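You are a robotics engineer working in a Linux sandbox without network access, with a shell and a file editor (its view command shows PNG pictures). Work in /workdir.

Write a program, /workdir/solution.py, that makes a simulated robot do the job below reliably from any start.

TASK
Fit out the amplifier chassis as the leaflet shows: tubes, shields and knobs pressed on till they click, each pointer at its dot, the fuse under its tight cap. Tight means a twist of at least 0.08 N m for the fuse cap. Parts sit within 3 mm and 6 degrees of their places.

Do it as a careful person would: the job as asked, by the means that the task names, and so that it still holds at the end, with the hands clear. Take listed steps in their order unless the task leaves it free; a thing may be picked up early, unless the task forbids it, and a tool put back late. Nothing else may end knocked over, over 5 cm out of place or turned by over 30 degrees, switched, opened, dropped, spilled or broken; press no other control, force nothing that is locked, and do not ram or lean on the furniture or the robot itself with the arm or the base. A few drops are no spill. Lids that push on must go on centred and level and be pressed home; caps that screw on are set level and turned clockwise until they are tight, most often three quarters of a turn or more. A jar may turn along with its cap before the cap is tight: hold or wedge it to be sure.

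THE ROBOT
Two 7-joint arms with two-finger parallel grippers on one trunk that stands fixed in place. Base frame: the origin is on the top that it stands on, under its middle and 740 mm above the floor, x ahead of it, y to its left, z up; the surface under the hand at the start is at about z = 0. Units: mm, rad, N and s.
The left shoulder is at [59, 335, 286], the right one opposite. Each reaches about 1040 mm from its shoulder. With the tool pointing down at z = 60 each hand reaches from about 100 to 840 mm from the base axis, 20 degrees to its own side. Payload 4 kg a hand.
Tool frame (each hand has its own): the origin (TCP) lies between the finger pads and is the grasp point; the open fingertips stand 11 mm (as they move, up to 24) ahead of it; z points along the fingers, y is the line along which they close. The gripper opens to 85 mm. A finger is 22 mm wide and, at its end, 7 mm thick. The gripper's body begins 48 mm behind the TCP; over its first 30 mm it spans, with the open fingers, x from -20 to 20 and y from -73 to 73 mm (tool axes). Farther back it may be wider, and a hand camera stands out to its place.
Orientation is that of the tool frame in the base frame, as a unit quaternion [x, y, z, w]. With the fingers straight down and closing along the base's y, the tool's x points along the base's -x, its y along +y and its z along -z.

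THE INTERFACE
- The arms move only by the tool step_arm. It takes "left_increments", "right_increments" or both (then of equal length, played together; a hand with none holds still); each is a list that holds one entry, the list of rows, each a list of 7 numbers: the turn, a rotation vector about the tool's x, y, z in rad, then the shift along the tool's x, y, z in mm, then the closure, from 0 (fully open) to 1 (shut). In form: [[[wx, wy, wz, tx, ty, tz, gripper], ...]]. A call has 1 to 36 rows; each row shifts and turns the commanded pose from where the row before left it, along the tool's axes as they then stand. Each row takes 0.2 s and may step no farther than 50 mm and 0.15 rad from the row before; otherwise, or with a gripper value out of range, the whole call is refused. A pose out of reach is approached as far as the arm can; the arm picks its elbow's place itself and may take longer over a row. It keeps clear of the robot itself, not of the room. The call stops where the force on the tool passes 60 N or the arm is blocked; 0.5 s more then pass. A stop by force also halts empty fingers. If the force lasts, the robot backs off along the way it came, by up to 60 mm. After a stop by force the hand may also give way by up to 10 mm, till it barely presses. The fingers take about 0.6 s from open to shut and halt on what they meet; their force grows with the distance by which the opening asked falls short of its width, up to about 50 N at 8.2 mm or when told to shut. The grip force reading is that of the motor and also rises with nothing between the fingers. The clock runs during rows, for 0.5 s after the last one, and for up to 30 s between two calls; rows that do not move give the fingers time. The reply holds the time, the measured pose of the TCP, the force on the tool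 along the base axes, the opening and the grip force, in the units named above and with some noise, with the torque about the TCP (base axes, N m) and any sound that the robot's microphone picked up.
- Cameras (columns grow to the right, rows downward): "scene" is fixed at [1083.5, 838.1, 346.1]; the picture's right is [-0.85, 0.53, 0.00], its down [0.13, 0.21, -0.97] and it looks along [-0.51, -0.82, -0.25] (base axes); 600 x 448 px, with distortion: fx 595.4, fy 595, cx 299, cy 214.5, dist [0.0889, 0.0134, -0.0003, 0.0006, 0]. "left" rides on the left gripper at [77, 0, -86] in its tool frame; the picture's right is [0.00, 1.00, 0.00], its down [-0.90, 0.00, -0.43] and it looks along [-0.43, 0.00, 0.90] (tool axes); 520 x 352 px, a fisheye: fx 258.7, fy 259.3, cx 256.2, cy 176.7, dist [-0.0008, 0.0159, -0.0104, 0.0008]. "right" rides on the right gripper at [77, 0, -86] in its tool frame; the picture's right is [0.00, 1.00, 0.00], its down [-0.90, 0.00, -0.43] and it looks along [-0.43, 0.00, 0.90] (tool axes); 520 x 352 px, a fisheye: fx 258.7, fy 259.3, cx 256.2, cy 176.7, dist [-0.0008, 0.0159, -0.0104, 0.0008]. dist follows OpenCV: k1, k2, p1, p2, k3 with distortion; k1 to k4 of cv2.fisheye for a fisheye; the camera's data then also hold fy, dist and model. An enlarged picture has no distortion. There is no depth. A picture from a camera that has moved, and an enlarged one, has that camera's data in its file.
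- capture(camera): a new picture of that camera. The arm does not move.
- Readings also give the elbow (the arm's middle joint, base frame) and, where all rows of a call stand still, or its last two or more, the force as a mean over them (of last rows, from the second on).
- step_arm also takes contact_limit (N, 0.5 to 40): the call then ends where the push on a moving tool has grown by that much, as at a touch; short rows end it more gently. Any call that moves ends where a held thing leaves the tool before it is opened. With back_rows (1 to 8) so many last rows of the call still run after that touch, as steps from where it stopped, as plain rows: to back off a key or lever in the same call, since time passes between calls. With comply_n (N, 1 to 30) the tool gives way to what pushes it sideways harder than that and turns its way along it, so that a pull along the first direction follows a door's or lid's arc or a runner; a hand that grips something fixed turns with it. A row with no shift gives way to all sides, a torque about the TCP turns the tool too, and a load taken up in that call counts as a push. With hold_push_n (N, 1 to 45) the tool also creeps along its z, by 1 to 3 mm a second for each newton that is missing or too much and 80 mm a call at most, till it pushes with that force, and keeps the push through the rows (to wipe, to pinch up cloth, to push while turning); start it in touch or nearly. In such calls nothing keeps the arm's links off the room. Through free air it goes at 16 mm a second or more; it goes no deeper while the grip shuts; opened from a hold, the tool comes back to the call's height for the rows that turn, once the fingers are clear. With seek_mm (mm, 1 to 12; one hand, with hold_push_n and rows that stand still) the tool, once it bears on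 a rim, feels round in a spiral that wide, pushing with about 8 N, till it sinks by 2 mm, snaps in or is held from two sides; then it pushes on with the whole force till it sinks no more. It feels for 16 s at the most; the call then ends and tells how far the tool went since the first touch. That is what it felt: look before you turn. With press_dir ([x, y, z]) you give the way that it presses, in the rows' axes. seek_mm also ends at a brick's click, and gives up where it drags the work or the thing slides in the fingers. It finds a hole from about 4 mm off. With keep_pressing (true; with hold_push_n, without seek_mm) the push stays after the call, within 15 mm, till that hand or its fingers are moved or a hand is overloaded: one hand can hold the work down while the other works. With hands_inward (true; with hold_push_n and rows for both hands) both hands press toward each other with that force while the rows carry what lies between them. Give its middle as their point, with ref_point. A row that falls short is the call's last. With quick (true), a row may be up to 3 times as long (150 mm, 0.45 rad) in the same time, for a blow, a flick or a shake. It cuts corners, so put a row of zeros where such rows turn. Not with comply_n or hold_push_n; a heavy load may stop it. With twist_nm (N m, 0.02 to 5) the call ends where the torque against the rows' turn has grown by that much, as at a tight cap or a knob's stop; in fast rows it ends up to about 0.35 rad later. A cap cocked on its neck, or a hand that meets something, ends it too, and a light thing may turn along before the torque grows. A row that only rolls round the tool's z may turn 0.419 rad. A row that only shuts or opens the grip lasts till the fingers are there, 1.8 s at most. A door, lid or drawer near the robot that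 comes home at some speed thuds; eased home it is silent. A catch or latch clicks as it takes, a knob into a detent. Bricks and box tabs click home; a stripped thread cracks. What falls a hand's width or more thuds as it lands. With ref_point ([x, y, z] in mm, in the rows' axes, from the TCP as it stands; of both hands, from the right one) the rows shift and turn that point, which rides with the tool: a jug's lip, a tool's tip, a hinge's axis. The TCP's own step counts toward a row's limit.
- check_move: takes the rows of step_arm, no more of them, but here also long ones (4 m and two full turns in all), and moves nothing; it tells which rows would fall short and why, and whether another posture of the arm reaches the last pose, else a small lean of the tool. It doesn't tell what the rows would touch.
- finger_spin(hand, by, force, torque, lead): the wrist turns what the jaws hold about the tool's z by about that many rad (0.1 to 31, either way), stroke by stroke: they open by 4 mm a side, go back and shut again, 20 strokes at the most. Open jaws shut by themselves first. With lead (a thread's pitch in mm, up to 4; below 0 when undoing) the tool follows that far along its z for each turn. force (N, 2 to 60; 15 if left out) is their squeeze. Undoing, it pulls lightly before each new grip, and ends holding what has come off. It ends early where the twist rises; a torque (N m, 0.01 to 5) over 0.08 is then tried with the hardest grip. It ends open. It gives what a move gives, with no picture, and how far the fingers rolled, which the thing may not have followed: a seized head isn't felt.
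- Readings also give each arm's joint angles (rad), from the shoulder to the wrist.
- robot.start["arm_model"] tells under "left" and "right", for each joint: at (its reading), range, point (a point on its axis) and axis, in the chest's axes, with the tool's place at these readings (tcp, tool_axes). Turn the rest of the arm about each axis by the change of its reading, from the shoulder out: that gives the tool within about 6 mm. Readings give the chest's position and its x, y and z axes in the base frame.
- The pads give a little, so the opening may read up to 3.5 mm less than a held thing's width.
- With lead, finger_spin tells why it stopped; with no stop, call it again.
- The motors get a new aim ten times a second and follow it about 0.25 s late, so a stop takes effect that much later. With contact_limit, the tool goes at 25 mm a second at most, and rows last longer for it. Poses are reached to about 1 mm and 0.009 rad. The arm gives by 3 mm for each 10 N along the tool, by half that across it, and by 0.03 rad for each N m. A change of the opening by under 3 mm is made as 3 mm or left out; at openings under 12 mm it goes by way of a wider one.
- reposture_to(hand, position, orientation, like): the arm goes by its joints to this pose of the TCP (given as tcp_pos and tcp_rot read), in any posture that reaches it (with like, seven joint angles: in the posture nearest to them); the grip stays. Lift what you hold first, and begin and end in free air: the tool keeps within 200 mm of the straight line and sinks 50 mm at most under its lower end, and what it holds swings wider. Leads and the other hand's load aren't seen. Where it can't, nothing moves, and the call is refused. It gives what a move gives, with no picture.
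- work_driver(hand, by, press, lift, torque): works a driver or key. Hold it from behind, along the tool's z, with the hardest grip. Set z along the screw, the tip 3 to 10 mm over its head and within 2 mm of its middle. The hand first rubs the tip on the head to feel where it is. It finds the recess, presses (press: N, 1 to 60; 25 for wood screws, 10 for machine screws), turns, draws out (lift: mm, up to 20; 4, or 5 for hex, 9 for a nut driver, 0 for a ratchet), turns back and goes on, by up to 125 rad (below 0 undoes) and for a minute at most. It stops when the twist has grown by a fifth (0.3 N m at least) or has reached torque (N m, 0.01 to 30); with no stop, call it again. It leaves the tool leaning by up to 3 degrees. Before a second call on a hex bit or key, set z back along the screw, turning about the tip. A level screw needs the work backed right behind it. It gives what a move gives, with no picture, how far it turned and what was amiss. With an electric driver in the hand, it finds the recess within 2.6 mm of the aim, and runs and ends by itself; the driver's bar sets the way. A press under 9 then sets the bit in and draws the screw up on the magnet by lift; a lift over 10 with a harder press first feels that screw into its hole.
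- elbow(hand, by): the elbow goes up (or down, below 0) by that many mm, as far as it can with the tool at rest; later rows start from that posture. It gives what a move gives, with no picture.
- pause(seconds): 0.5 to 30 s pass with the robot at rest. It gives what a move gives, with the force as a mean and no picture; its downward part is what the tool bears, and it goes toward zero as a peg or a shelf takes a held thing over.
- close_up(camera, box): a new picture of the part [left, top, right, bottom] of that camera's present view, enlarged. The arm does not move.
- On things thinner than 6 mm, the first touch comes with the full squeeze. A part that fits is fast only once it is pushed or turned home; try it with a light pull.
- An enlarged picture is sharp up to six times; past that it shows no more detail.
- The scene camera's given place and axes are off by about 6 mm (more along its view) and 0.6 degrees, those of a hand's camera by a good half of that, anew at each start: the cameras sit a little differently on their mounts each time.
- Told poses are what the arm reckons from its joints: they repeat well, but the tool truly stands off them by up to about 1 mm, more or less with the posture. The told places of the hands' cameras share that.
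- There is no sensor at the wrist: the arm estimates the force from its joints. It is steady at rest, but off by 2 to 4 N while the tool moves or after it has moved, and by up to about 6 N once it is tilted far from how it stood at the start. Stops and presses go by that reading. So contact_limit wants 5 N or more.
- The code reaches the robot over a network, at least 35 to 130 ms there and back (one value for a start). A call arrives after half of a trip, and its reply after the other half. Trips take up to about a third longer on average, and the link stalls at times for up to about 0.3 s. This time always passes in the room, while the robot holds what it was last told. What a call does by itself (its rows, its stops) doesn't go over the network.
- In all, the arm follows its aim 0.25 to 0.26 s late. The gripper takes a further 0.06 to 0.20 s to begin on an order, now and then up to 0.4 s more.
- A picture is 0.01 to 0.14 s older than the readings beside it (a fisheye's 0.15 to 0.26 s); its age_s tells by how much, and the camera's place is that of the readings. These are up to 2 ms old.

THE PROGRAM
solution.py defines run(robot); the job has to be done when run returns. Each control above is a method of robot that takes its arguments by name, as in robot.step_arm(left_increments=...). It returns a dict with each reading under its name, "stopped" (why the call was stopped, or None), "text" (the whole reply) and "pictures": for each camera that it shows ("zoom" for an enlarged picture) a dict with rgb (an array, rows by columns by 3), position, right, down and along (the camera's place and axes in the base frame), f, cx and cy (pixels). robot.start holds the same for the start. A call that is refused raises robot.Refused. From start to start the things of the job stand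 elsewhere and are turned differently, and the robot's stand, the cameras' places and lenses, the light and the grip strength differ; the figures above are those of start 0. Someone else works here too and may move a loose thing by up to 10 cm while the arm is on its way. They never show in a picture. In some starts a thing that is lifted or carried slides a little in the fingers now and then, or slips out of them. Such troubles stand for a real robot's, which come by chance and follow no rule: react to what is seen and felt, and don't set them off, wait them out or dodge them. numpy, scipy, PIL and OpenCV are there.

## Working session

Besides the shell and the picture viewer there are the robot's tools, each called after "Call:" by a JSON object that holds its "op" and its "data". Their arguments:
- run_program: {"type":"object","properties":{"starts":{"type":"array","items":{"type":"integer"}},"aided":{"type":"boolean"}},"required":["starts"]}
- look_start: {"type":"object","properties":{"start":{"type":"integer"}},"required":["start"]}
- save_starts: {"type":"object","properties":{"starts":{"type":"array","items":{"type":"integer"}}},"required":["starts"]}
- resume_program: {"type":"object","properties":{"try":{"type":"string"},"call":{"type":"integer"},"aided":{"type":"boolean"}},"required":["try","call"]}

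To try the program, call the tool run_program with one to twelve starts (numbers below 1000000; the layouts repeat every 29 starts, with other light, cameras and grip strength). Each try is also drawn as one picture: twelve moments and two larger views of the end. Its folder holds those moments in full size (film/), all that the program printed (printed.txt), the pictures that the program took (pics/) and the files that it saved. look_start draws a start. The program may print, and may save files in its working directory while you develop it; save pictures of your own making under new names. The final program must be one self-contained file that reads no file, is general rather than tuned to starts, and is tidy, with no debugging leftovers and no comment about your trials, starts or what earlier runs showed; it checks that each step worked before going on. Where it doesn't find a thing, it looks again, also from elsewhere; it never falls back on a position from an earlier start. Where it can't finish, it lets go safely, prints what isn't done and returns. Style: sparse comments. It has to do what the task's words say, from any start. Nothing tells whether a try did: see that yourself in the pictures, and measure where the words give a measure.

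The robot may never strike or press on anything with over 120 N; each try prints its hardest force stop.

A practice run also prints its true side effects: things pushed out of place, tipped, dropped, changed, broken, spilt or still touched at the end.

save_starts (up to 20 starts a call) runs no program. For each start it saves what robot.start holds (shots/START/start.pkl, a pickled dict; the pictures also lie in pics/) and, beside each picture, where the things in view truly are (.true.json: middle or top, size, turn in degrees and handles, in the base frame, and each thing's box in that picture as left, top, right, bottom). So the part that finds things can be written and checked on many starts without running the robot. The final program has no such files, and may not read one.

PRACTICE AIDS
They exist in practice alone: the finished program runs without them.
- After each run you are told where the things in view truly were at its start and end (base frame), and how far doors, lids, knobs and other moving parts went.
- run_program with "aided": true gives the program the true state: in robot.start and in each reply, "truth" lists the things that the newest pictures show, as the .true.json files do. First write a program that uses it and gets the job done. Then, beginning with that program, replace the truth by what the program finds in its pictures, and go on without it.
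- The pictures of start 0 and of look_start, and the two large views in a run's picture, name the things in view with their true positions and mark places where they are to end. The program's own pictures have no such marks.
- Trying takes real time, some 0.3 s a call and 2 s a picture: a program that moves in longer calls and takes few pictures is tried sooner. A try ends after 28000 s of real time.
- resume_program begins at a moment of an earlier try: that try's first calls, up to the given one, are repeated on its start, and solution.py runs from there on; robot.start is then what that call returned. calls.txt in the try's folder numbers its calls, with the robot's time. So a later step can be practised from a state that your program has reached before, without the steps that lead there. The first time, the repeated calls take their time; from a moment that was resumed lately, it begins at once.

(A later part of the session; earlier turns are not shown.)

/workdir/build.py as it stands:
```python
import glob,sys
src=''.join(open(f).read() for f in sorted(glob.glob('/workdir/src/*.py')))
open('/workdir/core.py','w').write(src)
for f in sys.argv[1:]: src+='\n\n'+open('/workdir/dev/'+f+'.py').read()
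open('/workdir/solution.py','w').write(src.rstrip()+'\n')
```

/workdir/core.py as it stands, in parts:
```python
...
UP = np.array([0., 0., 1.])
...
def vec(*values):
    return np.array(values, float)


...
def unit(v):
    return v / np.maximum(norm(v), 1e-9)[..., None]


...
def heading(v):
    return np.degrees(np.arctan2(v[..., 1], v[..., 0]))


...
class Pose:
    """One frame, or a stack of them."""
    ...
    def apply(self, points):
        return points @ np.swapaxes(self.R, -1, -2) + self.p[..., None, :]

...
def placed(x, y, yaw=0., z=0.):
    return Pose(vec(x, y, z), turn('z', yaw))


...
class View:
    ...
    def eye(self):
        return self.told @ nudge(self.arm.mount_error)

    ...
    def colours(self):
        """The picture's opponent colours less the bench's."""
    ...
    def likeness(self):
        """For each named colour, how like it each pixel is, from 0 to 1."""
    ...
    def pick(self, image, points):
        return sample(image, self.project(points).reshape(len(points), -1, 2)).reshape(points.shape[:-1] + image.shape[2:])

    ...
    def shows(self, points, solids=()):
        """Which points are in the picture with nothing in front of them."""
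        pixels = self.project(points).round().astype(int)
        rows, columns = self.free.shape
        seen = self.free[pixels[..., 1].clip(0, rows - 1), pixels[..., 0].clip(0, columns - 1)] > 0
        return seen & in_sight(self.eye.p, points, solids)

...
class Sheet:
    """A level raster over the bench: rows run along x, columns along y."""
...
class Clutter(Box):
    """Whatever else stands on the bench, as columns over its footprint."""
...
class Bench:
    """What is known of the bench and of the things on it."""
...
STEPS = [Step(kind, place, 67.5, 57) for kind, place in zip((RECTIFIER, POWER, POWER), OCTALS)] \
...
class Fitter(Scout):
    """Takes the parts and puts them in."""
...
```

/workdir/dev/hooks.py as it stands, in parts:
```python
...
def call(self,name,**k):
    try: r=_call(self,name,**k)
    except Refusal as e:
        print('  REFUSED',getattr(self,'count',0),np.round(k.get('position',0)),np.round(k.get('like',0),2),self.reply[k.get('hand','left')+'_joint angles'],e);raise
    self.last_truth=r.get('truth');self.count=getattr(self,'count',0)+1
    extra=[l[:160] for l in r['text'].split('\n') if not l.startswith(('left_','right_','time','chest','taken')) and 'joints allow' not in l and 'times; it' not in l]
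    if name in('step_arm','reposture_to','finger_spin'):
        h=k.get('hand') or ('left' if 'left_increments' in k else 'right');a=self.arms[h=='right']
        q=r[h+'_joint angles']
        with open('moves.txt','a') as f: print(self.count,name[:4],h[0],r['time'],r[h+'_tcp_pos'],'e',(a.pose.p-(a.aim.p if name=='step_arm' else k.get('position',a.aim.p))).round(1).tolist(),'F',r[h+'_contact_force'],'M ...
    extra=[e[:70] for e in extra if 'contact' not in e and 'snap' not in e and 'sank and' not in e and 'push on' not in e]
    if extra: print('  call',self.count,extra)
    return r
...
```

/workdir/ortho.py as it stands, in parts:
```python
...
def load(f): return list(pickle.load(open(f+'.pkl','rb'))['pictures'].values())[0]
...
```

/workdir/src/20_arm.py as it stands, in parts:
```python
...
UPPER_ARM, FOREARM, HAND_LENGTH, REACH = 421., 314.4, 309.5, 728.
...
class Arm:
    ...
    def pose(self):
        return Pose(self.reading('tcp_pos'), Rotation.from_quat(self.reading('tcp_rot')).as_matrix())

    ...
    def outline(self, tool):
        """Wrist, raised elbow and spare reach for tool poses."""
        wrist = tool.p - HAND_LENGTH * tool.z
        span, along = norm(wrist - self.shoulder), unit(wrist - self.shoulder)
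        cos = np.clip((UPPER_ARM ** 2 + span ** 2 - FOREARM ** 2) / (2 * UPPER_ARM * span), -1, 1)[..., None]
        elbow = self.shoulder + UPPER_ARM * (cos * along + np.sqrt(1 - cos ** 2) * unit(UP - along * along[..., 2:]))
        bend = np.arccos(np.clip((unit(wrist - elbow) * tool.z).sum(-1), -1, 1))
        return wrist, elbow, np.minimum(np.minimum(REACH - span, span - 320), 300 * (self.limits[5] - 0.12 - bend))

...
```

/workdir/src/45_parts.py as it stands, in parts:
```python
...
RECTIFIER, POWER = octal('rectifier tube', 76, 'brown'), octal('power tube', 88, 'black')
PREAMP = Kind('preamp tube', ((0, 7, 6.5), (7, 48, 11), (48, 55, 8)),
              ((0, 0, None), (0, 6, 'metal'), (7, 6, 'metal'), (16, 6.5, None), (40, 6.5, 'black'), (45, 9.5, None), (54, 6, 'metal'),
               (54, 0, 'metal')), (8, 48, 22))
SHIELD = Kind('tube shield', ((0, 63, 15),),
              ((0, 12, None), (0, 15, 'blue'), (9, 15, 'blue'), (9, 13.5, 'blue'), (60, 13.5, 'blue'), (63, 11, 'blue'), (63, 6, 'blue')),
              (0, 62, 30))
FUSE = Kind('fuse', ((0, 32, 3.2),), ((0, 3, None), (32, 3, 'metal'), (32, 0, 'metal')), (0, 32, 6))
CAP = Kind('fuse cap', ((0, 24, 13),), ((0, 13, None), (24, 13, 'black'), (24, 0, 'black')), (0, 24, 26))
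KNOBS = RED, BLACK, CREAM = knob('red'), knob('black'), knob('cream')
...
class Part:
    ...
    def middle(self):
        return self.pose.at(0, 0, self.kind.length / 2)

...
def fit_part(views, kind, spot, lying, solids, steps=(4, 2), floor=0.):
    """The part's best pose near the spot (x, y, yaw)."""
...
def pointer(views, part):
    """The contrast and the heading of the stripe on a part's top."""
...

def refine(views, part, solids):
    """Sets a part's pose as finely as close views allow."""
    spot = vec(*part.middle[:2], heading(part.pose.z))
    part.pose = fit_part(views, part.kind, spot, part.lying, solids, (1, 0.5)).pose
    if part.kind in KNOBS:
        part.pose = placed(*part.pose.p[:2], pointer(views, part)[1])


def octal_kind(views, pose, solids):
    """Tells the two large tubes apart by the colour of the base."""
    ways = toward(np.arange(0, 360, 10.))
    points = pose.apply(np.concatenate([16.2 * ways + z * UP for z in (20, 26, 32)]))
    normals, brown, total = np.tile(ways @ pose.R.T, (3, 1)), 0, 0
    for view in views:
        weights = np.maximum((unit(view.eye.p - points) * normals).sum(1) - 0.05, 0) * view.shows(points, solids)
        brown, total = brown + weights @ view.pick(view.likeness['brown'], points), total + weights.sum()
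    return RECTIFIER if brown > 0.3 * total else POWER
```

View /workdir/v/m.png

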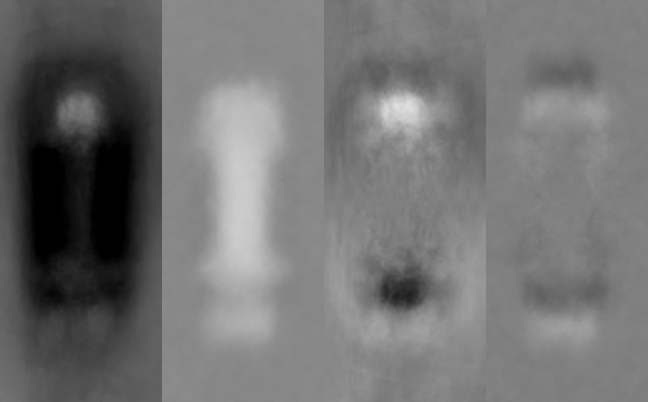

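```bash
cd /workdir && export OMP_NUM_THREADS=1 OPENBLAS_NUM_THREADS=1 && python3 - <<'E'
p='src/45_parts.py';s=open(p).read()
old=s[s.index("              ((0, 0, None), (0, 6, 'metal'), (7, 6"):s.index("SHIELD = ")]
s=s.replace(old,"""              ((0, 0, None), (0, 6, 'metal'), (6, 6, 'metal'), (13, 6.5, None), (39, 6.5, 'black'), (41.5, 9.5, None),
               (51, 6.5, 'metal'), (51, 0, 'metal')), (8, 48, 22))
""")
old=s[s.index("def refine("):s.index("def octal_kind")]
s=s.replace(old,'''def sections(views, part, zs, xs):
    """For each view that shows them, points over the part's outline: along its axis, and across it as seen."""
    for view in views:
        across = unit(np.cross(part.pose.z, view.eye.p - part.middle))
        points = part.pose.apply(zs[:, None] * UP)[:, None] + xs[:, None] * across
        if view.shows(points).all():
            yield view, points


def rightness(views, part):
    """Above zero if a lying shield or preamp tube has its ends the way round that its pose says."""
    if part.kind is SHIELD:
        zs, xs = vec(3, 5, 7, 56, 58, 60), np.arange(-17.5, 17.6, 0.5)
        return sum(view.pick(view.likeness['blue'], points).sum(1) @ np.sign(30 - zs) / 6
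                   for view, points in sections(views, part, zs, xs))
    zs, xs = vec(*range(5, 11), *range(42, 48)), np.arange(-7, 7.1, 0.5)
    return sum(view.pick(view.colours[..., 0], points).mean(1) @ np.sign(zs - 30) for view, points in sections(views, part, zs, xs))


def refine(views, part, solids):
    """Sets a part's pose as finely as close views allow."""
    spot = vec(*part.middle[:2], heading(part.pose.z))
    fits = [fit_part(views, part.kind, spot + [0, 0, flip], part.lying, solids, (2, 1, 0.5))
            for flip in (0, 180)[:1 + (part.lying and part.kind in (SHIELD, PREAMP))]]
    part.pose = max(fits, key=lambda fit: rightness(views, fit) if len(fits) > 1 else 0).pose
    if len(fits) > 1: print('   flip', [(round(f.score, 2), round(rightness(views, f), 2)) for f in fits])
    if part.kind in KNOBS:
        part.pose = placed(*part.pose.p[:2], pointer(views, part)[1])


''')
open(p,'w').write(s)
p='src/20_arm.py';s=open(p).read()
s=s.replace("        return wrist, elbow, np.minimum(np.minimum(REACH - span, span - 320), 300 * (self.limits[5] - 0.12 - bend))",
"        return wrist, elbow, np.min([REACH - span, span - 320, 300 * (self.limits[5] - 0.12 - bend), 200 * (bend - 0.25)], 0)")
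open(p,'w').write(s)
E
cat > dev/resume.py <<'E'
import os
_RES=open('/workdir/dev/res.txt').read().split()
def _start(self):
    d=_pk.load(open(_RES[0],'rb'));KN={k.name:k for k in (RECTIFIER,POWER,PREAMP,SHIELD,FUSE,CAP,*KNOBS)}
    b=self.bench=Bench(Pose(*d['chassis']));b.sheet=Sheet((200,1000),d['origin'][1]+vec(0,1400-1e-3),4)
    b.rack=Pose(*d['rack']);b.leaflets=[Pose(*x) for x in d['leaflets']];b.top,b.bare,b.stand=d['top'],d['bare'],d['stand']
    b.clutter=[Clutter(b.sheet,d['away']<1)]
    b.loose,b.fitted=([Part(KN[n],Pose(*p),sc,a) for n,p,sc,a in d[k]] for k in('loose','fitted'))
    self.arms=[]
    for side,err,col,m in d['arms']:
        a=self.rig.arms[side=='right'];a.mount_error,a.bench_colour,a.mount=err,col,Pose(*m);self.arms.append(a)
    self.busy={a for a in self.arms if a.pose.p[2]<400};self.rig.count=d['call']+3
Fitter.start=_start
STEPS[:]=STEPS[len(_pk.load(open(_RES[0],'rb'))['fitted']):][:int(_RES[1]) if len(_RES)>1 else 99]
E
sed -i "s/extra=\[e\[:70\] for e in extra if 'contact' not in e/extra=[e[:70] for e in extra if 'changed by as much' not in e/" dev/hooks.py
echo /workdir/runs/025_start9/s0343.pkl > dev/res.txt; python3 build.py hooks log resume; sed -n '341,345p' runs/025_start9/calls.txt; grep -n '^34[1-5] ' runs/025_start9/moves.txt | cut -c1-80
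```

```text
341 546.5 s step_arm
342 547.5 s step_arm
343 549.5 s step_arm
344 552.6 s reposture_to
345 553.4 s step_arm
280:341 step l 546.5 [650.9, 386.1, 105.6] e [0.1, 0.0, 0.1] F [0.7, 1.0, 0.9] M
281:342 step l 547.5 [650.9, 386.1, 105.5] e [0.1, 0.0, 0.0] F [0.8, 1.0, 0.5] M
282:343 step l 549.5 [651.1, 386.2, 165.1] e [0.3, 0.1, -0.4] F [-0.3, -1.2, -1.
283:344 repo l 552.6 [394.4, 732.4, 151.2] e [-0.7, 0.3, 0.1] F [0.4, -0.3, 0.4]
284:345 step l 553.4 [394.8, 732.0, 151.0] e [-0.3, -0.1, -0.1] F [1.2, -0.7, 0.
```

Call:
{"op": "resume_program", "data": {"try": "025_start9", "call": 343, "aided": true}}

```text
start 9: the program ran to its end; ended at 1316 s after 455 calls; force stops 0; side effects: none; picture: runs/026_start9/film.png
truly, at the start (base frame, mm): amplifier chassis middle [650.0, 356.0, 58.0], turned 89.0 degrees; cartridge fuse middle [732.0, 91.0, 22.0], turned 87.0 degrees; rectifier tube middle [624.0, 69.0, 48.0], turned 87.0 degrees; power tube middle [632.0, -73.0, 16.0], turned -158.0 degrees; power tube middle [627.0, 127.0, 54.0], turned 87.0 degrees; preamp tube middle [694.0, -35.0, 11.0], turned -11.0 degrees; preamp tube middle [689.0, 65.0, 41.0], turned 87.0 degrees; preamp tube middle [692.0, 123.0, 41.0], turned 87.0 degrees; tube shield middle [582.0, 612.0, 32.0], turned 73.0 degrees; tube shield middle [591.0, 676.0, 32.0], turned 112.0 degrees; tube shield middle [429.0, 773.0, 15.0], turned 46.0 degrees; fuse cap middle [744.0, 688.0, 12.0], turned -147.0 degrees; red pointer knob middle [681.0, 697.0, 9.0], turned 146.0 degrees; black pointer knob middle [806.0, 626.0, 9.0], turned -176.0 degrees; black pointer knob middle [518.0, 666.0, 9.0], turned -175.0 degrees; cream pointer knob middle [646.0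, 572.0, 9.0], turned -69.0 degrees
truly, at the end (base frame, mm): amplifier chassis middle [650.0, 356.0, 58.0], turned 89.0 degrees; rectifier tube middle [594.0, 297.0, 95.0], turned 89.0 degrees; power tube middle [595.0, 417.0, 101.0], turned 98.0 degrees; power tube middle [594.0, 357.0, 101.0], turned 129.0 degrees; preamp tube middle [653.0, 446.0, 86.0], turned -38.0 degrees; tube shield middle [653.0, 386.0, 89.0], turned 43.0 degrees; tube shield middle [652.0, 326.0, 89.0], turned 66.0 degrees; tube shield middle [653.0, 446.0, 89.0], turned -84.0 degrees; fuse cap middle [661.0, 231.0, 81.0], turned 94.0 degrees; red pointer knob middle [708.0, 266.0, 67.0], turned 92.0 degrees; black pointer knob middle [709.0, 386.0, 67.0], turned 88.0 degrees; black pointer knob middle [708.0, 326.0, 67.0], turned 89.0 degrees; cream pointer knob middle [709.0, 446.0, 67.0], turned 90.0 degrees; amplifier leaflet middle [417.0, 404.0, 133.0], turned 85.0 degrees; splash cymbal middle [205.0, 390.0, 54.0], turned -90.0 degrees; teal tape mailer tuck flap middle [428.0, -510.0, 2.0], turned to -0.0 degrees (shut 90.0, open 0.0)
truly, parts that move: teal tape mailer tuck flap turns from 90 (shut) to 0 (open) degrees: -0 at the start, -0 to -0 on the way, -0 at the end
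6. 741.  12.]  18
   [pick] true-believed [1.5 0.9 0. ] tilt 0 / 0.0 yaw 
   [held] true-believed [ 0.3 -1.3  0.1] tilt 0 / 0.2 yaw 
   blocked at 75.8
  call 518 ['the left tool went since the first touch: [3.5, -1.5, 0.1]']
   blocked at 76.0
  call 528 ['the left tool went since the first touch: [-0.5, 2.4, -4.0]']
   off [ 0.4  1.7 -0.2] []
   stroke 90 0 [0.05 0.25 0.  ] [2.7 1.3 1.6]
   stroke 90 90 [ 0.21 -0.06  0.03] [0.3 0.8 0.1]
   stroke 90 180 [ 0.11 -0.06  0.07] [1.5 1.1 0.6]
   stroke 90 270 [-0.08  0.19  0.17] [2.7 1.9 1.5]
   stroke 90 360 [0.04 0.32 0.05] [ 2.7  2.5 -1. ]
   stroke 90 450 [-0.16  0.06  0.02] [ 1.5  2.5 -0.7]
   stroke 90 540 [-0.09  0.33  0.03] [-0.3  2.5  1.7]
   stroke 90 630 [0.   0.11 0.09] [1.5 0.6 0.8]
   stroke 90 720 [-0.05  0.18  0.03] [2.5 2.2 2. ]
   stroke 90 810 [ 0.11  0.09 -0.08] [1.7 0.6 0.4]
   stroke 90 900 [0.11 0.3  0.01] [3.  1.9 1.5]
  call 620 ['stopped in row 15 (left hand): the torque grew by the amount asked; th']
   stroke 90 990 [0.23 0.47 0.17] [ 3.4 -0.2  2. ]
  call 626 ['stopped in row 2 (left hand): the torque grew by the amount asked; the']
   stroke 2 1079 [0.07 0.23 0.02] [ 1.1  0.5 -0.1]
== call 628 cpu 19
red knob at (56, -90) left seat [680. 696.   9.]  12
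   [pick] true-believed [ 1.5  0.9 -0.5] tilt 0 / 0.0 yaw 4
   [held] true-believed [ 1.3 -0.1 -0.2] tilt 0 / 0.2 yaw 3
   blocked at 69.9
  call 657 ['the left tool went since the first touch: [-1.8, -0.2, -10.6]']
   off [-0.5  1.  -0.1] ['heard: snap']
== call 665 cpu 20
black knob at (56, -30) left seat [517. 665.   9.]  11
   [pick] true-believed [ 1.   1.4 -0.5] tilt 0 / 0.0 yaw -1
   [held] true-believed [ 0.4 -0.2 -0.5] tilt 0 / 0.1 yaw -1
   off [ 0.7  0.2 -1.4] ['heard: snap']
== call 702 cpu 21
black knob at (56, 30) left shift [805. 626.   9.]  25
   [pick] true-believed [ 1.   0.4 -0.5] tilt 0 / 0.0 yaw 2
   [held] true-believed [ 0.8  0.7 -0.1] tilt 0 / 0.2 yaw 3
black knob at (56, 30) left seat [607. 675.  10.]  11
   [pick] true-believed [ 1.   1.1 -0.5] tilt 0 / 0.0 yaw -1
   [held] true-believed [ 2.3 -1.   0.3] tilt 0 / 0.3 yaw -2
   blocked at 69.2
  call 746 ['the left tool went since the first touch: [-1.6, 1.5, -10.7]']
   off [-0.8  1.  -1. ] ['heard: snap']
== call 756 cpu 24
cream knob at (56, 90) left seat [644. 572.  10.]  23
   [pick] true-believed [ 1.5  0.4 -0.5] tilt 0 / 0.0 yaw 5
   [held] true-believed [-0.2 -0.3  0.5] tilt 4 / 0.1 yaw 1
   off [ 1.   0.8 -1. ] ['heard: snap']
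All parts are fitted.
```

```bash
cd /workdir && ls && wc -l src/*.py dev/* && cat build.py
```

```text
build.py
core.py
dev
ds
errs.pkl
fitch.py
kin.py
lib0.py
mont.py
off.py
ortho.py
pics
runs
shots
shown.py
showv.py
solution.py
src
start0
t1.py
t10.py
t11.py
t12.py
t13.py
t14.py
t14l.py
t15.py
t2.py
t20.py
t21.py
t22.py
t23.py
t24.py
t25.py
t26.py
t27.py
t3.py
t4.py
t5.py
t6.py
t7.py
t8.py
t9.py
tab.py
v
  147 src/10_geometry.py
  295 src/20_arm.py
  218 src/30_view.py
   75 src/40_chassis.py
  211 src/45_parts.py
  238 src/50_bench.py
  183 src/60_plan.py
  137 src/70_survey.py
  201 src/80_job.py
   38 dev/hooks.py
   36 dev/log.py
   23 dev/phys.py
    1 dev/res.txt
   14 dev/resume.py
    7 dev/survey.py
 1824 total
import glob,sys
src=''.join(open(f).read() for f in sorted(glob.glob('/workdir/src/*.py')))
open('/workdir/core.py','w').write(src)
for f in sys.argv[1:]: src+='\n\n'+open('/workdir/dev/'+f+'.py').read()
open('/workdir/solution.py','w').write(src.rstrip()+'\n')
```

```bash
cd /workdir && cat src/10_geometry.py src/20_arm.py
```

```text
"""Fits out the tube amplifier chassis. Lengths in mm, angles in degrees unless named rad."""
import copy
import itertools
from dataclasses import dataclass, replace
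from functools import cache, cached_property

import cv2
import numpy as np
from scipy import ndimage
from scipy.optimize import least_squares
from scipy.spatial.transform import Rotation

UP = np.array([0., 0., 1.])


class Trouble(Exception):
    """A step did not work out."""


class Refusal(Trouble):
    """The robot would not carry out a call."""


# ---------------------------------------------------------------- geometry

def vec(*values):
    return np.array(values, float)


def norm(v):
    return np.sqrt(np.einsum('...i,...i', v, v))


def unit(v):
    return v / np.maximum(norm(v), 1e-9)[..., None]


def wrap(angle, period=360):
    return (angle + period / 2) % period - period / 2


def turn(axis, angle):
    return Rotation.from_rotvec(np.radians(angle)[..., None] * np.eye(3)['xyz'.index(axis)]).as_matrix()


def heading(v):
    return np.degrees(np.arctan2(v[..., 1], v[..., 0]))


def toward(angle):
    return turn('z', angle)[..., 0]


def lean(azimuth, tilt):
    """Tool axes: fingers down, leaning toward the azimuth; the camera is on top for tilt > 0."""
    return turn('z', azimuth) @ turn('y', -np.asarray(tilt)) @ np.diag([1., -1., -1.])


def grid(*axes):
    return np.stack(np.meshgrid(*axes, indexing='ij'), -1).reshape(-1, len(axes)).astype(float)


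@dataclass
class Pose:
    """One frame, or a stack of them."""
    p: np.ndarray
    R: np.ndarray

    def __matmul__(self, other):
        return Pose(self.p + (self.R @ other.p[..., None])[..., 0], self.R @ other.R)

    def __getitem__(self, index):
        return Pose(self.p[index], self.R[index])

    def __add__(self, shift):
        return Pose(self.p + shift, self.R)

    def __sub__(self, shift):
        return Pose(self.p - shift, self.R)

    def inverse(self):
        back = np.swapaxes(self.R, -1, -2)
        return Pose(-(back @ self.p[..., None])[..., 0], back)

    def apply(self, points):
        return points @ np.swapaxes(self.R, -1, -2) + self.p[..., None, :]

    def at(self, x, y, z):
        return self.p + self.R @ vec(x, y, z)

    @property
    def z(self):
        return self.R[..., 2]

    @property
    def yaw(self):
        return heading(self.R[..., 0])


def placed(x, y, yaw=0., z=0.):
    return Pose(vec(x, y, z), turn('z', yaw))


class Box:
    def __init__(self, frame, xs, ys, zs):
        low, high = np.sort(vec(xs, ys, zs)).T
        self.frame = Pose(frame.at(*(low + high) / 2), frame.R)
        self.half = (high - low) / 2

    def outside(self, local):
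        return np.abs(local) - self.half[:, None]

    def distance(self, points):
        d = self.outside(self.frame.R.T @ (points - self.frame.p).reshape(-1, 3).T)
        return (np.sqrt((np.maximum(d, 0) ** 2).sum(0)) + np.minimum(d.max(0), 0)).reshape(points.shape[:-1])

    def grown(self, margin):
        bigger = copy.copy(self)
        bigger.half = self.half + margin
        return bigger

    def corners(self):
        return self.frame.apply(grid(*[(-h, h) for h in self.half]))


class Rod(Box):
    def __init__(self, frame, radius, zs):
        super().__init__(frame, (-radius, radius), (-radius, radius), zs)

    def outside(self, local):
        return np.array([np.hypot(*local[:2]), np.abs(local[2])]) - self.half[1:, None]


def clearance(centres, radii, solids, cap=20.):
    """Least distance, up to cap, of each set of balls (..., M, 3) from the solids; the bench may be nearer."""
    height = centres[..., 2] - radii
    least = np.minimum(np.minimum(4 * (height - 1.5), height + 7), cap)
    sets = centres.reshape(-1, *centres.shape[-2:])
    low, high = sets.min(0, initial=1e9), sets.max(0, initial=-1e9)
    for solid in solids:
        extent = np.abs(solid.frame.R) @ solid.half
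        near = norm(np.maximum(np.maximum(low - solid.frame.p, solid.frame.p - high) - extent, 0)) < radii + cap
        if near.any():
            least[..., near] = np.minimum(least[..., near], solid.distance(centres[..., near, :]) - radii[near])
    return least.min(-1)


# ---------------------------------------------------------------- arms

UPPER_ARM, FOREARM, HAND_LENGTH, REACH = 421., 314.4, 309.5, 728.
OPEN = 85.


def fingertip(gap):
    """How far the fingertips stand ahead of the TCP."""
    return np.sqrt(57.5 ** 2 - (gap / 2 - 5.7) ** 2) - 33


@cache
def hand_balls(gap):
    """Centres and radii of balls that cover the hand, in tool axes."""
    h, tip = gap / 2, fingertip(gap)
    finger = [(x, h + 3.5, tip - z, 3.5) for x in (-8.3, 0, 8.3) for z in (2.7, 10, 18, 26, 34)]
    finger += [(x, h + 9, tip - z, 4.5) for x in (-4, 4) for z in (10, 20, 30)]
    finger += [(x, h + y, tip - z, 9) for x in (-10, 10) for y, z in ((8, 45), (23, 50))]
    for a in (1 / 3, 2 / 3, 1):
        finger += [(x, (1 - a) * (h + 23) + a * (50 + 0.3 * h), (1 - a) * (tip - 50) - a * (58 + 0.6 * h), 12)
                   for x in (-7, 7)]
        finger += [(x, (1 - a) * (h + 8) + a * 15, (1 - a) * (tip - 45) - a * 75, 11) for x in (-11, 11)]
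    finger += [(0, 20, -85, 26), (60, 30, -155, 26)]
    balls = finger + [(x, -y, z, r) for x, y, z, r in finger]
    balls += [(0, 0, -66, 20), (82, 0, -97, 23), (52, 0, -114, 12), (60, 0, -155, 26)]
    balls += [(x, 0, -112, 30) for x in (-14, 14)] + [(0, 0, -z, 46) for z in (135, 170, 205, 240)]
    balls += [(0, 0, -275, 55), (0, 0, -HAND_LENGTH, 65)]
    balls = np.array(balls)
    return balls[:, :3], balls[:, 3]


class Arm:
    def __init__(self, rig, side):
        self.rig, self.side = rig, side
        start = rig.robot.start
        model, chest = start['arm_model'][side], vec(*start['chest position'])
        self.zero, self.limits = vec(*model['at']), np.abs(model['range'])[:, 1]
        self.points, self.axes = model['point'] + chest, unit(np.array(model['axis']))
        self.tool = Pose(model['tcp'] + chest, Rotation.from_matrix(np.transpose(model['tool_axes'])).as_matrix())
        self.shoulder = vec(*self.points[0, :2], self.points[1, 2])
        self.aim, self.opening = self.pose, OPEN
        self.fisheye = start['pictures'][side]
        self.mount = self.pose.inverse() @ told_pose(self.fisheye)
        self.mount_error, self.bench_colour = np.zeros(6), None

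    def reading(self, name):
        return np.array(self.rig.reply[f'{self.side}_{name}'], float)

    @property
    def pose(self):
        return Pose(self.reading('tcp_pos'), Rotation.from_quat(self.reading('tcp_rot')).as_matrix())

    @property
    def camera(self):
        return self.mount @ nudge(self.mount_error)

    def azimuth(self, point):
        return heading(point - self.shoulder)

    def forward(self, q):
        """Tool pose, joint points and joint axes at the joint angles q (..., 7) in rad."""
        frame, points, axes = Pose(np.zeros(3), np.eye(3)), [], []
        for point, axis, angle in zip(self.points, self.axes, np.moveaxis(q - self.zero, -1, 0)):
            R = Rotation.from_rotvec(angle[..., None] * axis).as_matrix()
            frame = frame @ Pose(point - R @ point, R)
            points.append(frame.at(*point))
            axes.append(frame.R @ axis)
        return frame @ self.tool, np.stack(points, -2), np.stack(axes, -2)

    def outline(self, tool):
        """Wrist, raised elbow and spare reach for tool poses."""
        wrist = tool.p - HAND_LENGTH * tool.z
        span, along = norm(wrist - self.shoulder), unit(wrist - self.shoulder)
        cos = np.clip((UPPER_ARM ** 2 + span ** 2 - FOREARM ** 2) / (2 * UPPER_ARM * span), -1, 1)[..., None]
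        elbow = self.shoulder + UPPER_ARM * (cos * along + np.sqrt(1 - cos ** 2) * unit(UP - along * along[..., 2:]))
        bend = np.arccos(np.clip((unit(wrist - elbow) * tool.z).sum(-1), -1, 1))
        return wrist, elbow, np.min([REACH - span, span - 320, 300 * (self.limits[5] - 0.12 - bend), 200 * (bend - 0.25)], 0)

    def guess(self, tool):
        wrist, elbow, _ = self.outline(tool)
        upper, q = unit(elbow - self.shoulder), np.zeros(7)
        q[0] = np.radians(self.azimuth(wrist)) * self.axes[0, 2]
        q[1] = np.arctan2(upper @ toward(self.azimuth(wrist)), upper[2])
        q[3] = max(np.arccos(np.clip(upper @ unit(wrist - elbow), -1, 1)), 0.3)
        straight, _, axes = self.forward(q)
        F = np.c_[np.cross(axes[5], axes[4]), axes[5], axes[4]]
        M = F.T @ tool.R @ straight.R.T @ F
        sign = 1 if M[0, 2] > -0.2 * abs(M[1, 2]) else -1
        q[4:] = (np.arctan2(sign * M[1, 2], sign * M[0, 2]), sign * np.arccos(np.clip(M[2, 2], -1, 1)),
                 np.arctan2(sign * M[2, 1], -sign * M[2, 0]) * np.sign(axes[6] @ axes[4]))
        return q

    def solve(self, tool, spare=0.35, near=None):
        """Joint angles for a tool pose with the elbow high and the wrist off its stops, or None."""
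        wrist, _, slack = self.outline(tool)
        if slack < 0:
            return None
        q, along = self.guess(tool) if near is None else near, unit(wrist - self.shoulder)
        for swivel in (0, 20, -20, 35, -35):
            normal = Rotation.from_rotvec(np.radians(swivel) * along).apply(unit(np.cross(UP, along)))
            found = self.converge(q, tool, normal)
            if found is not None and (self.limits - np.abs(found) > [0.2, 0.1, 0.2, 0.1, 0.3, 0.1, spare]).all() \
                    and abs(found[5]) > 0.25 and found[3] > 0.2:
                return found
        return None

    def converge(self, q, tool, normal):
        for _ in range(25):
            now, points, axes = self.forward(q)
            error = np.r_[(tool.p - now.p) / 300, Rotation.from_matrix(tool.R @ now.R.T).as_rotvec(),
                          (points[1] - points[3]) @ normal / 300]
            if norm(error) < 1e-3:
                return wrap(q, 2 * np.pi)
            J = np.r_[np.cross(axes, now.p - points).T / 300, axes.T,
                      [np.cross(axes, points[3] - points) @ normal / 300 * (np.arange(7) < 3)]]
            step = np.linalg.solve(J.T @ J + 1e-5 * np.eye(7), J.T @ error)
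            q = q + step / max(1, np.abs(step).max() / 0.4)
        return None

    def room(self, tool, gap, solids, load=None, joints=None):
        """Clearance of hand, forearm and load (balls in tool axes) at the tool poses."""
        centres, radii = hand_balls(gap)
        if load is not None:
            centres, radii = np.r_[centres, load[0]], np.r_[radii, load[1]]
        wrist, elbow = joints or self.outline(tool)[:2]
        forearm = wrist[..., None, :] + np.linspace(0.15, 1, 7)[:, None] * (elbow - wrist)[..., None, :]
        return clearance(np.concatenate([tool.apply(centres), forearm], -2), np.r_[radii, [65] * 7], solids)

    def follow(self, poses, still=0, **options):
        """Sends the aim through the poses; True if it got to the end."""
        rows, closure = [], float(np.clip(1 - self.opening / OPEN, 0, 1))
        for pose in poses:
            step = self.aim.inverse() @ pose
            rows.append([*Rotation.from_matrix(step.R).as_rotvec().tolist(), *step.p.tolist(), closure])
            self.aim = pose
        rows += [[0.] * 6 + [closure]] * still
        for first in range(0, len(rows), 36):
            reply = self.rig.call('step_arm', **{f'{self.side}_increments': [rows[first:first + 36]]}, **options)
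            if reply['stopped'] or 'as far as the arm can' in reply['text']:
                self.aim = self.pose
                return False
        return True

    def move(self, goal, step=20., still=0, **options):
        start = self.aim
        swing = Rotation.from_matrix(start.R.T @ goal.R).as_rotvec()
        count = int(max(norm(goal.p - start.p) / step, norm(swing) / 0.12)) + 1
        return self.follow([Pose(start.p + a * (goal.p - start.p), start.R @ Rotation.from_rotvec(a * swing).as_matrix())
                            for a in np.arange(1, count + 1) / count], still, **options)

    def settle(self, goal, tolerance=0.4):
        """Moves to the goal and takes up what the joints fall short."""
        self.move(goal, 15, still=1)
        for _ in range(4):
            miss = goal.p - self.pose.p
            if norm(miss[:2]) < tolerance and abs(miss[2]) < 2 * tolerance:
                break
            self.move(self.aim + 0.7 * miss.clip(-3, 3), still=1)

    def press(self, limit):
        """Presses straight down ever harder till it clicks, then eases off; True if it clicked."""
        heard, rest = len(self.rig.sounds), self.reading('contact_force')
        for _ in range(12):
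            force = self.reading('contact_force') - rest
            if self.rig.clicked(heard) or force[2] > limit:
                break
            self.move(self.aim + force * [0.2, 0.2, 0] - 4.5 * UP, 2.5, still=1)
        self.move(Pose(self.pose.p, self.aim.R), 4, still=1)
        return self.rig.clicked(heard)

    def feel_for_hole(self, width):
        """Feels round on a rim; True if the load sank in, else it is lifted clear."""
        if not self.follow([], still=3, hold_push_n=12, seek_mm=width, press_dir=(-UP @ self.aim.R).tolist()):
            return True
        self.aim = self.pose
        self.move(self.aim + 22 * UP, 5, still=1)
        self.reposture(self.pose, self.reading('joint angles'))
        return False

    def rise(self, height):
        """Goes straight up, as far as the reach allows."""
        steps = np.arange(1., height + 1)
        tools = Pose(self.aim.p + steps[:, None] * UP, np.tile(self.aim.R, (len(steps), 1, 1)))
        self.move(self.aim + np.cumprod(self.outline(tools)[2] > -3).sum() * UP, 12, still=1)

    def grip(self, gap):
        self.opening = gap
        self.follow([], still=1)
        return float(self.reading('finger_gap'))

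    def room_at(self, q, solids, load):
        tool, points, _ = self.forward(q)
        return self.room(tool, round(float(self.reading('finger_gap'))), solids, load, (points[..., 5, :], points[..., 3, :]))

    def swing_is_clear(self, a, b, solids, load):
        q = np.linspace(a, b, int(np.abs(b - a).max() / 0.03) + 3)
        room = self.room_at(q, solids, load)
        leaving, arriving = (room[end] - 2 + 60 * np.abs(q - q[end]).max(1) for end in (0, -1))
        return (room >= np.minimum(np.minimum(leaving, arriving), 18)).all()

    def ladder(self, foot, solids, load):
        """Postures ever higher over a posture, each shifted toward room and reach."""
        tool, rungs, gap = self.forward(foot)[0], [], round(float(self.reading('finger_gap')))
        asides = np.r_[[(0, 0, 0)], *(share * toward(np.arange(0, 360, 30.)) for share in (0.4, 0.9))]
        for height in (20, 30, 40, 50, 60, 70, 80, 80):
            if tool.p[2] > 420:
                break
            tools = Pose(tool.p + height * (UP + asides), np.tile(tool.R, (len(asides), 1, 1)))
            merit = np.minimum(self.room(tools, gap, solids, load), self.outline(tools)[2]) - 3 * norm(asides)
            for index in np.argsort(-merit)[:6]:
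                if (q := self.solve(tools[index], 0.2, (rungs or [foot])[-1])) is not None:
                    rungs += [q] * bool(self.room_at(q, solids, load) > 1)
                    break
            tool = tools[index if q is not None else merit.argmax()]
        return rungs

    def route(self, goal, solids, load=None):
        """Postures that lead to the goal over whatever is in the way, or None."""
        start, end = self.reading('joint angles'), self.solve(goal, 0.2)
        if end is None or self.swing_is_clear(start, end, solids, load):
            return None if end is None else [start, end]
        stops = [start, *self.ladder(start, solids, load), *self.ladder(end, solids, load)[::-1], end]
        queue, reached = [(0, [start])], {0}
        for i, way in queue:
            for j in range(len(stops) - 1, i, -1):
                if j not in reached and self.swing_is_clear(stops[i], stops[j], solids, load):
                    if stops[j] is end:
                        return way + [end]
                    reached.add(j)
                    queue.append((j, way + [stops[j]]))
        return None

    def travel(self, goal, solids, load=None, route=None):
        route = route or self.route(goal, solids, load)
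        if not route:
            raise Trouble('no free way for the arm')
        for leg in zip(route, route[1:]):
            self.swing(*leg, goal if leg[1] is route[-1] else None)
        self.follow([], still=1)

    def swing(self, a, b, goal=None):
        way = self.forward(np.linspace(a, b, 21))[0]
        bulge = norm(way.p - np.linspace(way.p[0], way.p[-1], 21)).max()
        if bulge < 150 and way.p[:, 2].min() > way.p[[0, -1], 2].min() - 35:
            try:
                return self.reposture(goal or way[-1], b)
            except Refusal:
                if np.abs(b - a).max() < 0.3:
                    raise
        self.swing(a, (a + b) / 2)
        self.swing((a + b) / 2, b, goal)

    def reposture(self, goal, like):
        reply = self.rig.call('reposture_to', hand=self.side, position=goal.p.tolist(),
                              orientation=Rotation.from_matrix(goal.R).as_quat().tolist(), like=like.tolist())
        if reply['stopped'] or norm(self.pose.p - goal.p) > 5:
            self.aim = self.pose
            raise Trouble('the arm was held up on its way')
        self.aim = goal

    def look(self, centre=None, radius=None):
        """A picture from this hand: all of it, or enlarged to a ball round the centre."""
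        if centre is None:
            return View(self.rig.call('capture', camera=self.side)['pictures'][self.side], self)
        eye = self.pose @ self.camera
        rim = centre + radius * vec((1, 0, 0), (-1, 0, 0), (0, 1, 0), (0, -1, 0)) @ eye.R.T
        pixels = project(self.fisheye, eye, rim)
        size = self.fisheye['rgb'].shape[1::-1]
        low = np.clip(pixels.min(0), 0, np.subtract(size, 40))
        box = np.r_[low, np.clip(pixels.max(0), low + 40, size)]
        return View(self.rig.call('close_up', camera=self.side, box=box.round().astype(int).tolist())['pictures']['zoom'],
                    self)


class Rig:
    """The robot, its latest readings and what it has heard."""

    def __init__(self, robot):
        self.robot, self.reply, self.sounds = robot, robot.start, []
        self.arms = [Arm(self, 'left'), Arm(self, 'right')]

    def call(self, name, **arguments):
        try:
            reply = getattr(self.robot, name)(**arguments)
        except self.robot.Refused as refusal:
            raise Refusal(f'{name} was refused: {refusal}') from None
        if 'left_tcp_pos' in reply:
            self.reply = reply
        self.sounds += [line for line in reply['text'].splitlines() if line.startswith('heard')]
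        return reply



    def clicked(self, since):
        return any('snap' in sound or 'click' in sound for sound in self.sounds[since:])
```

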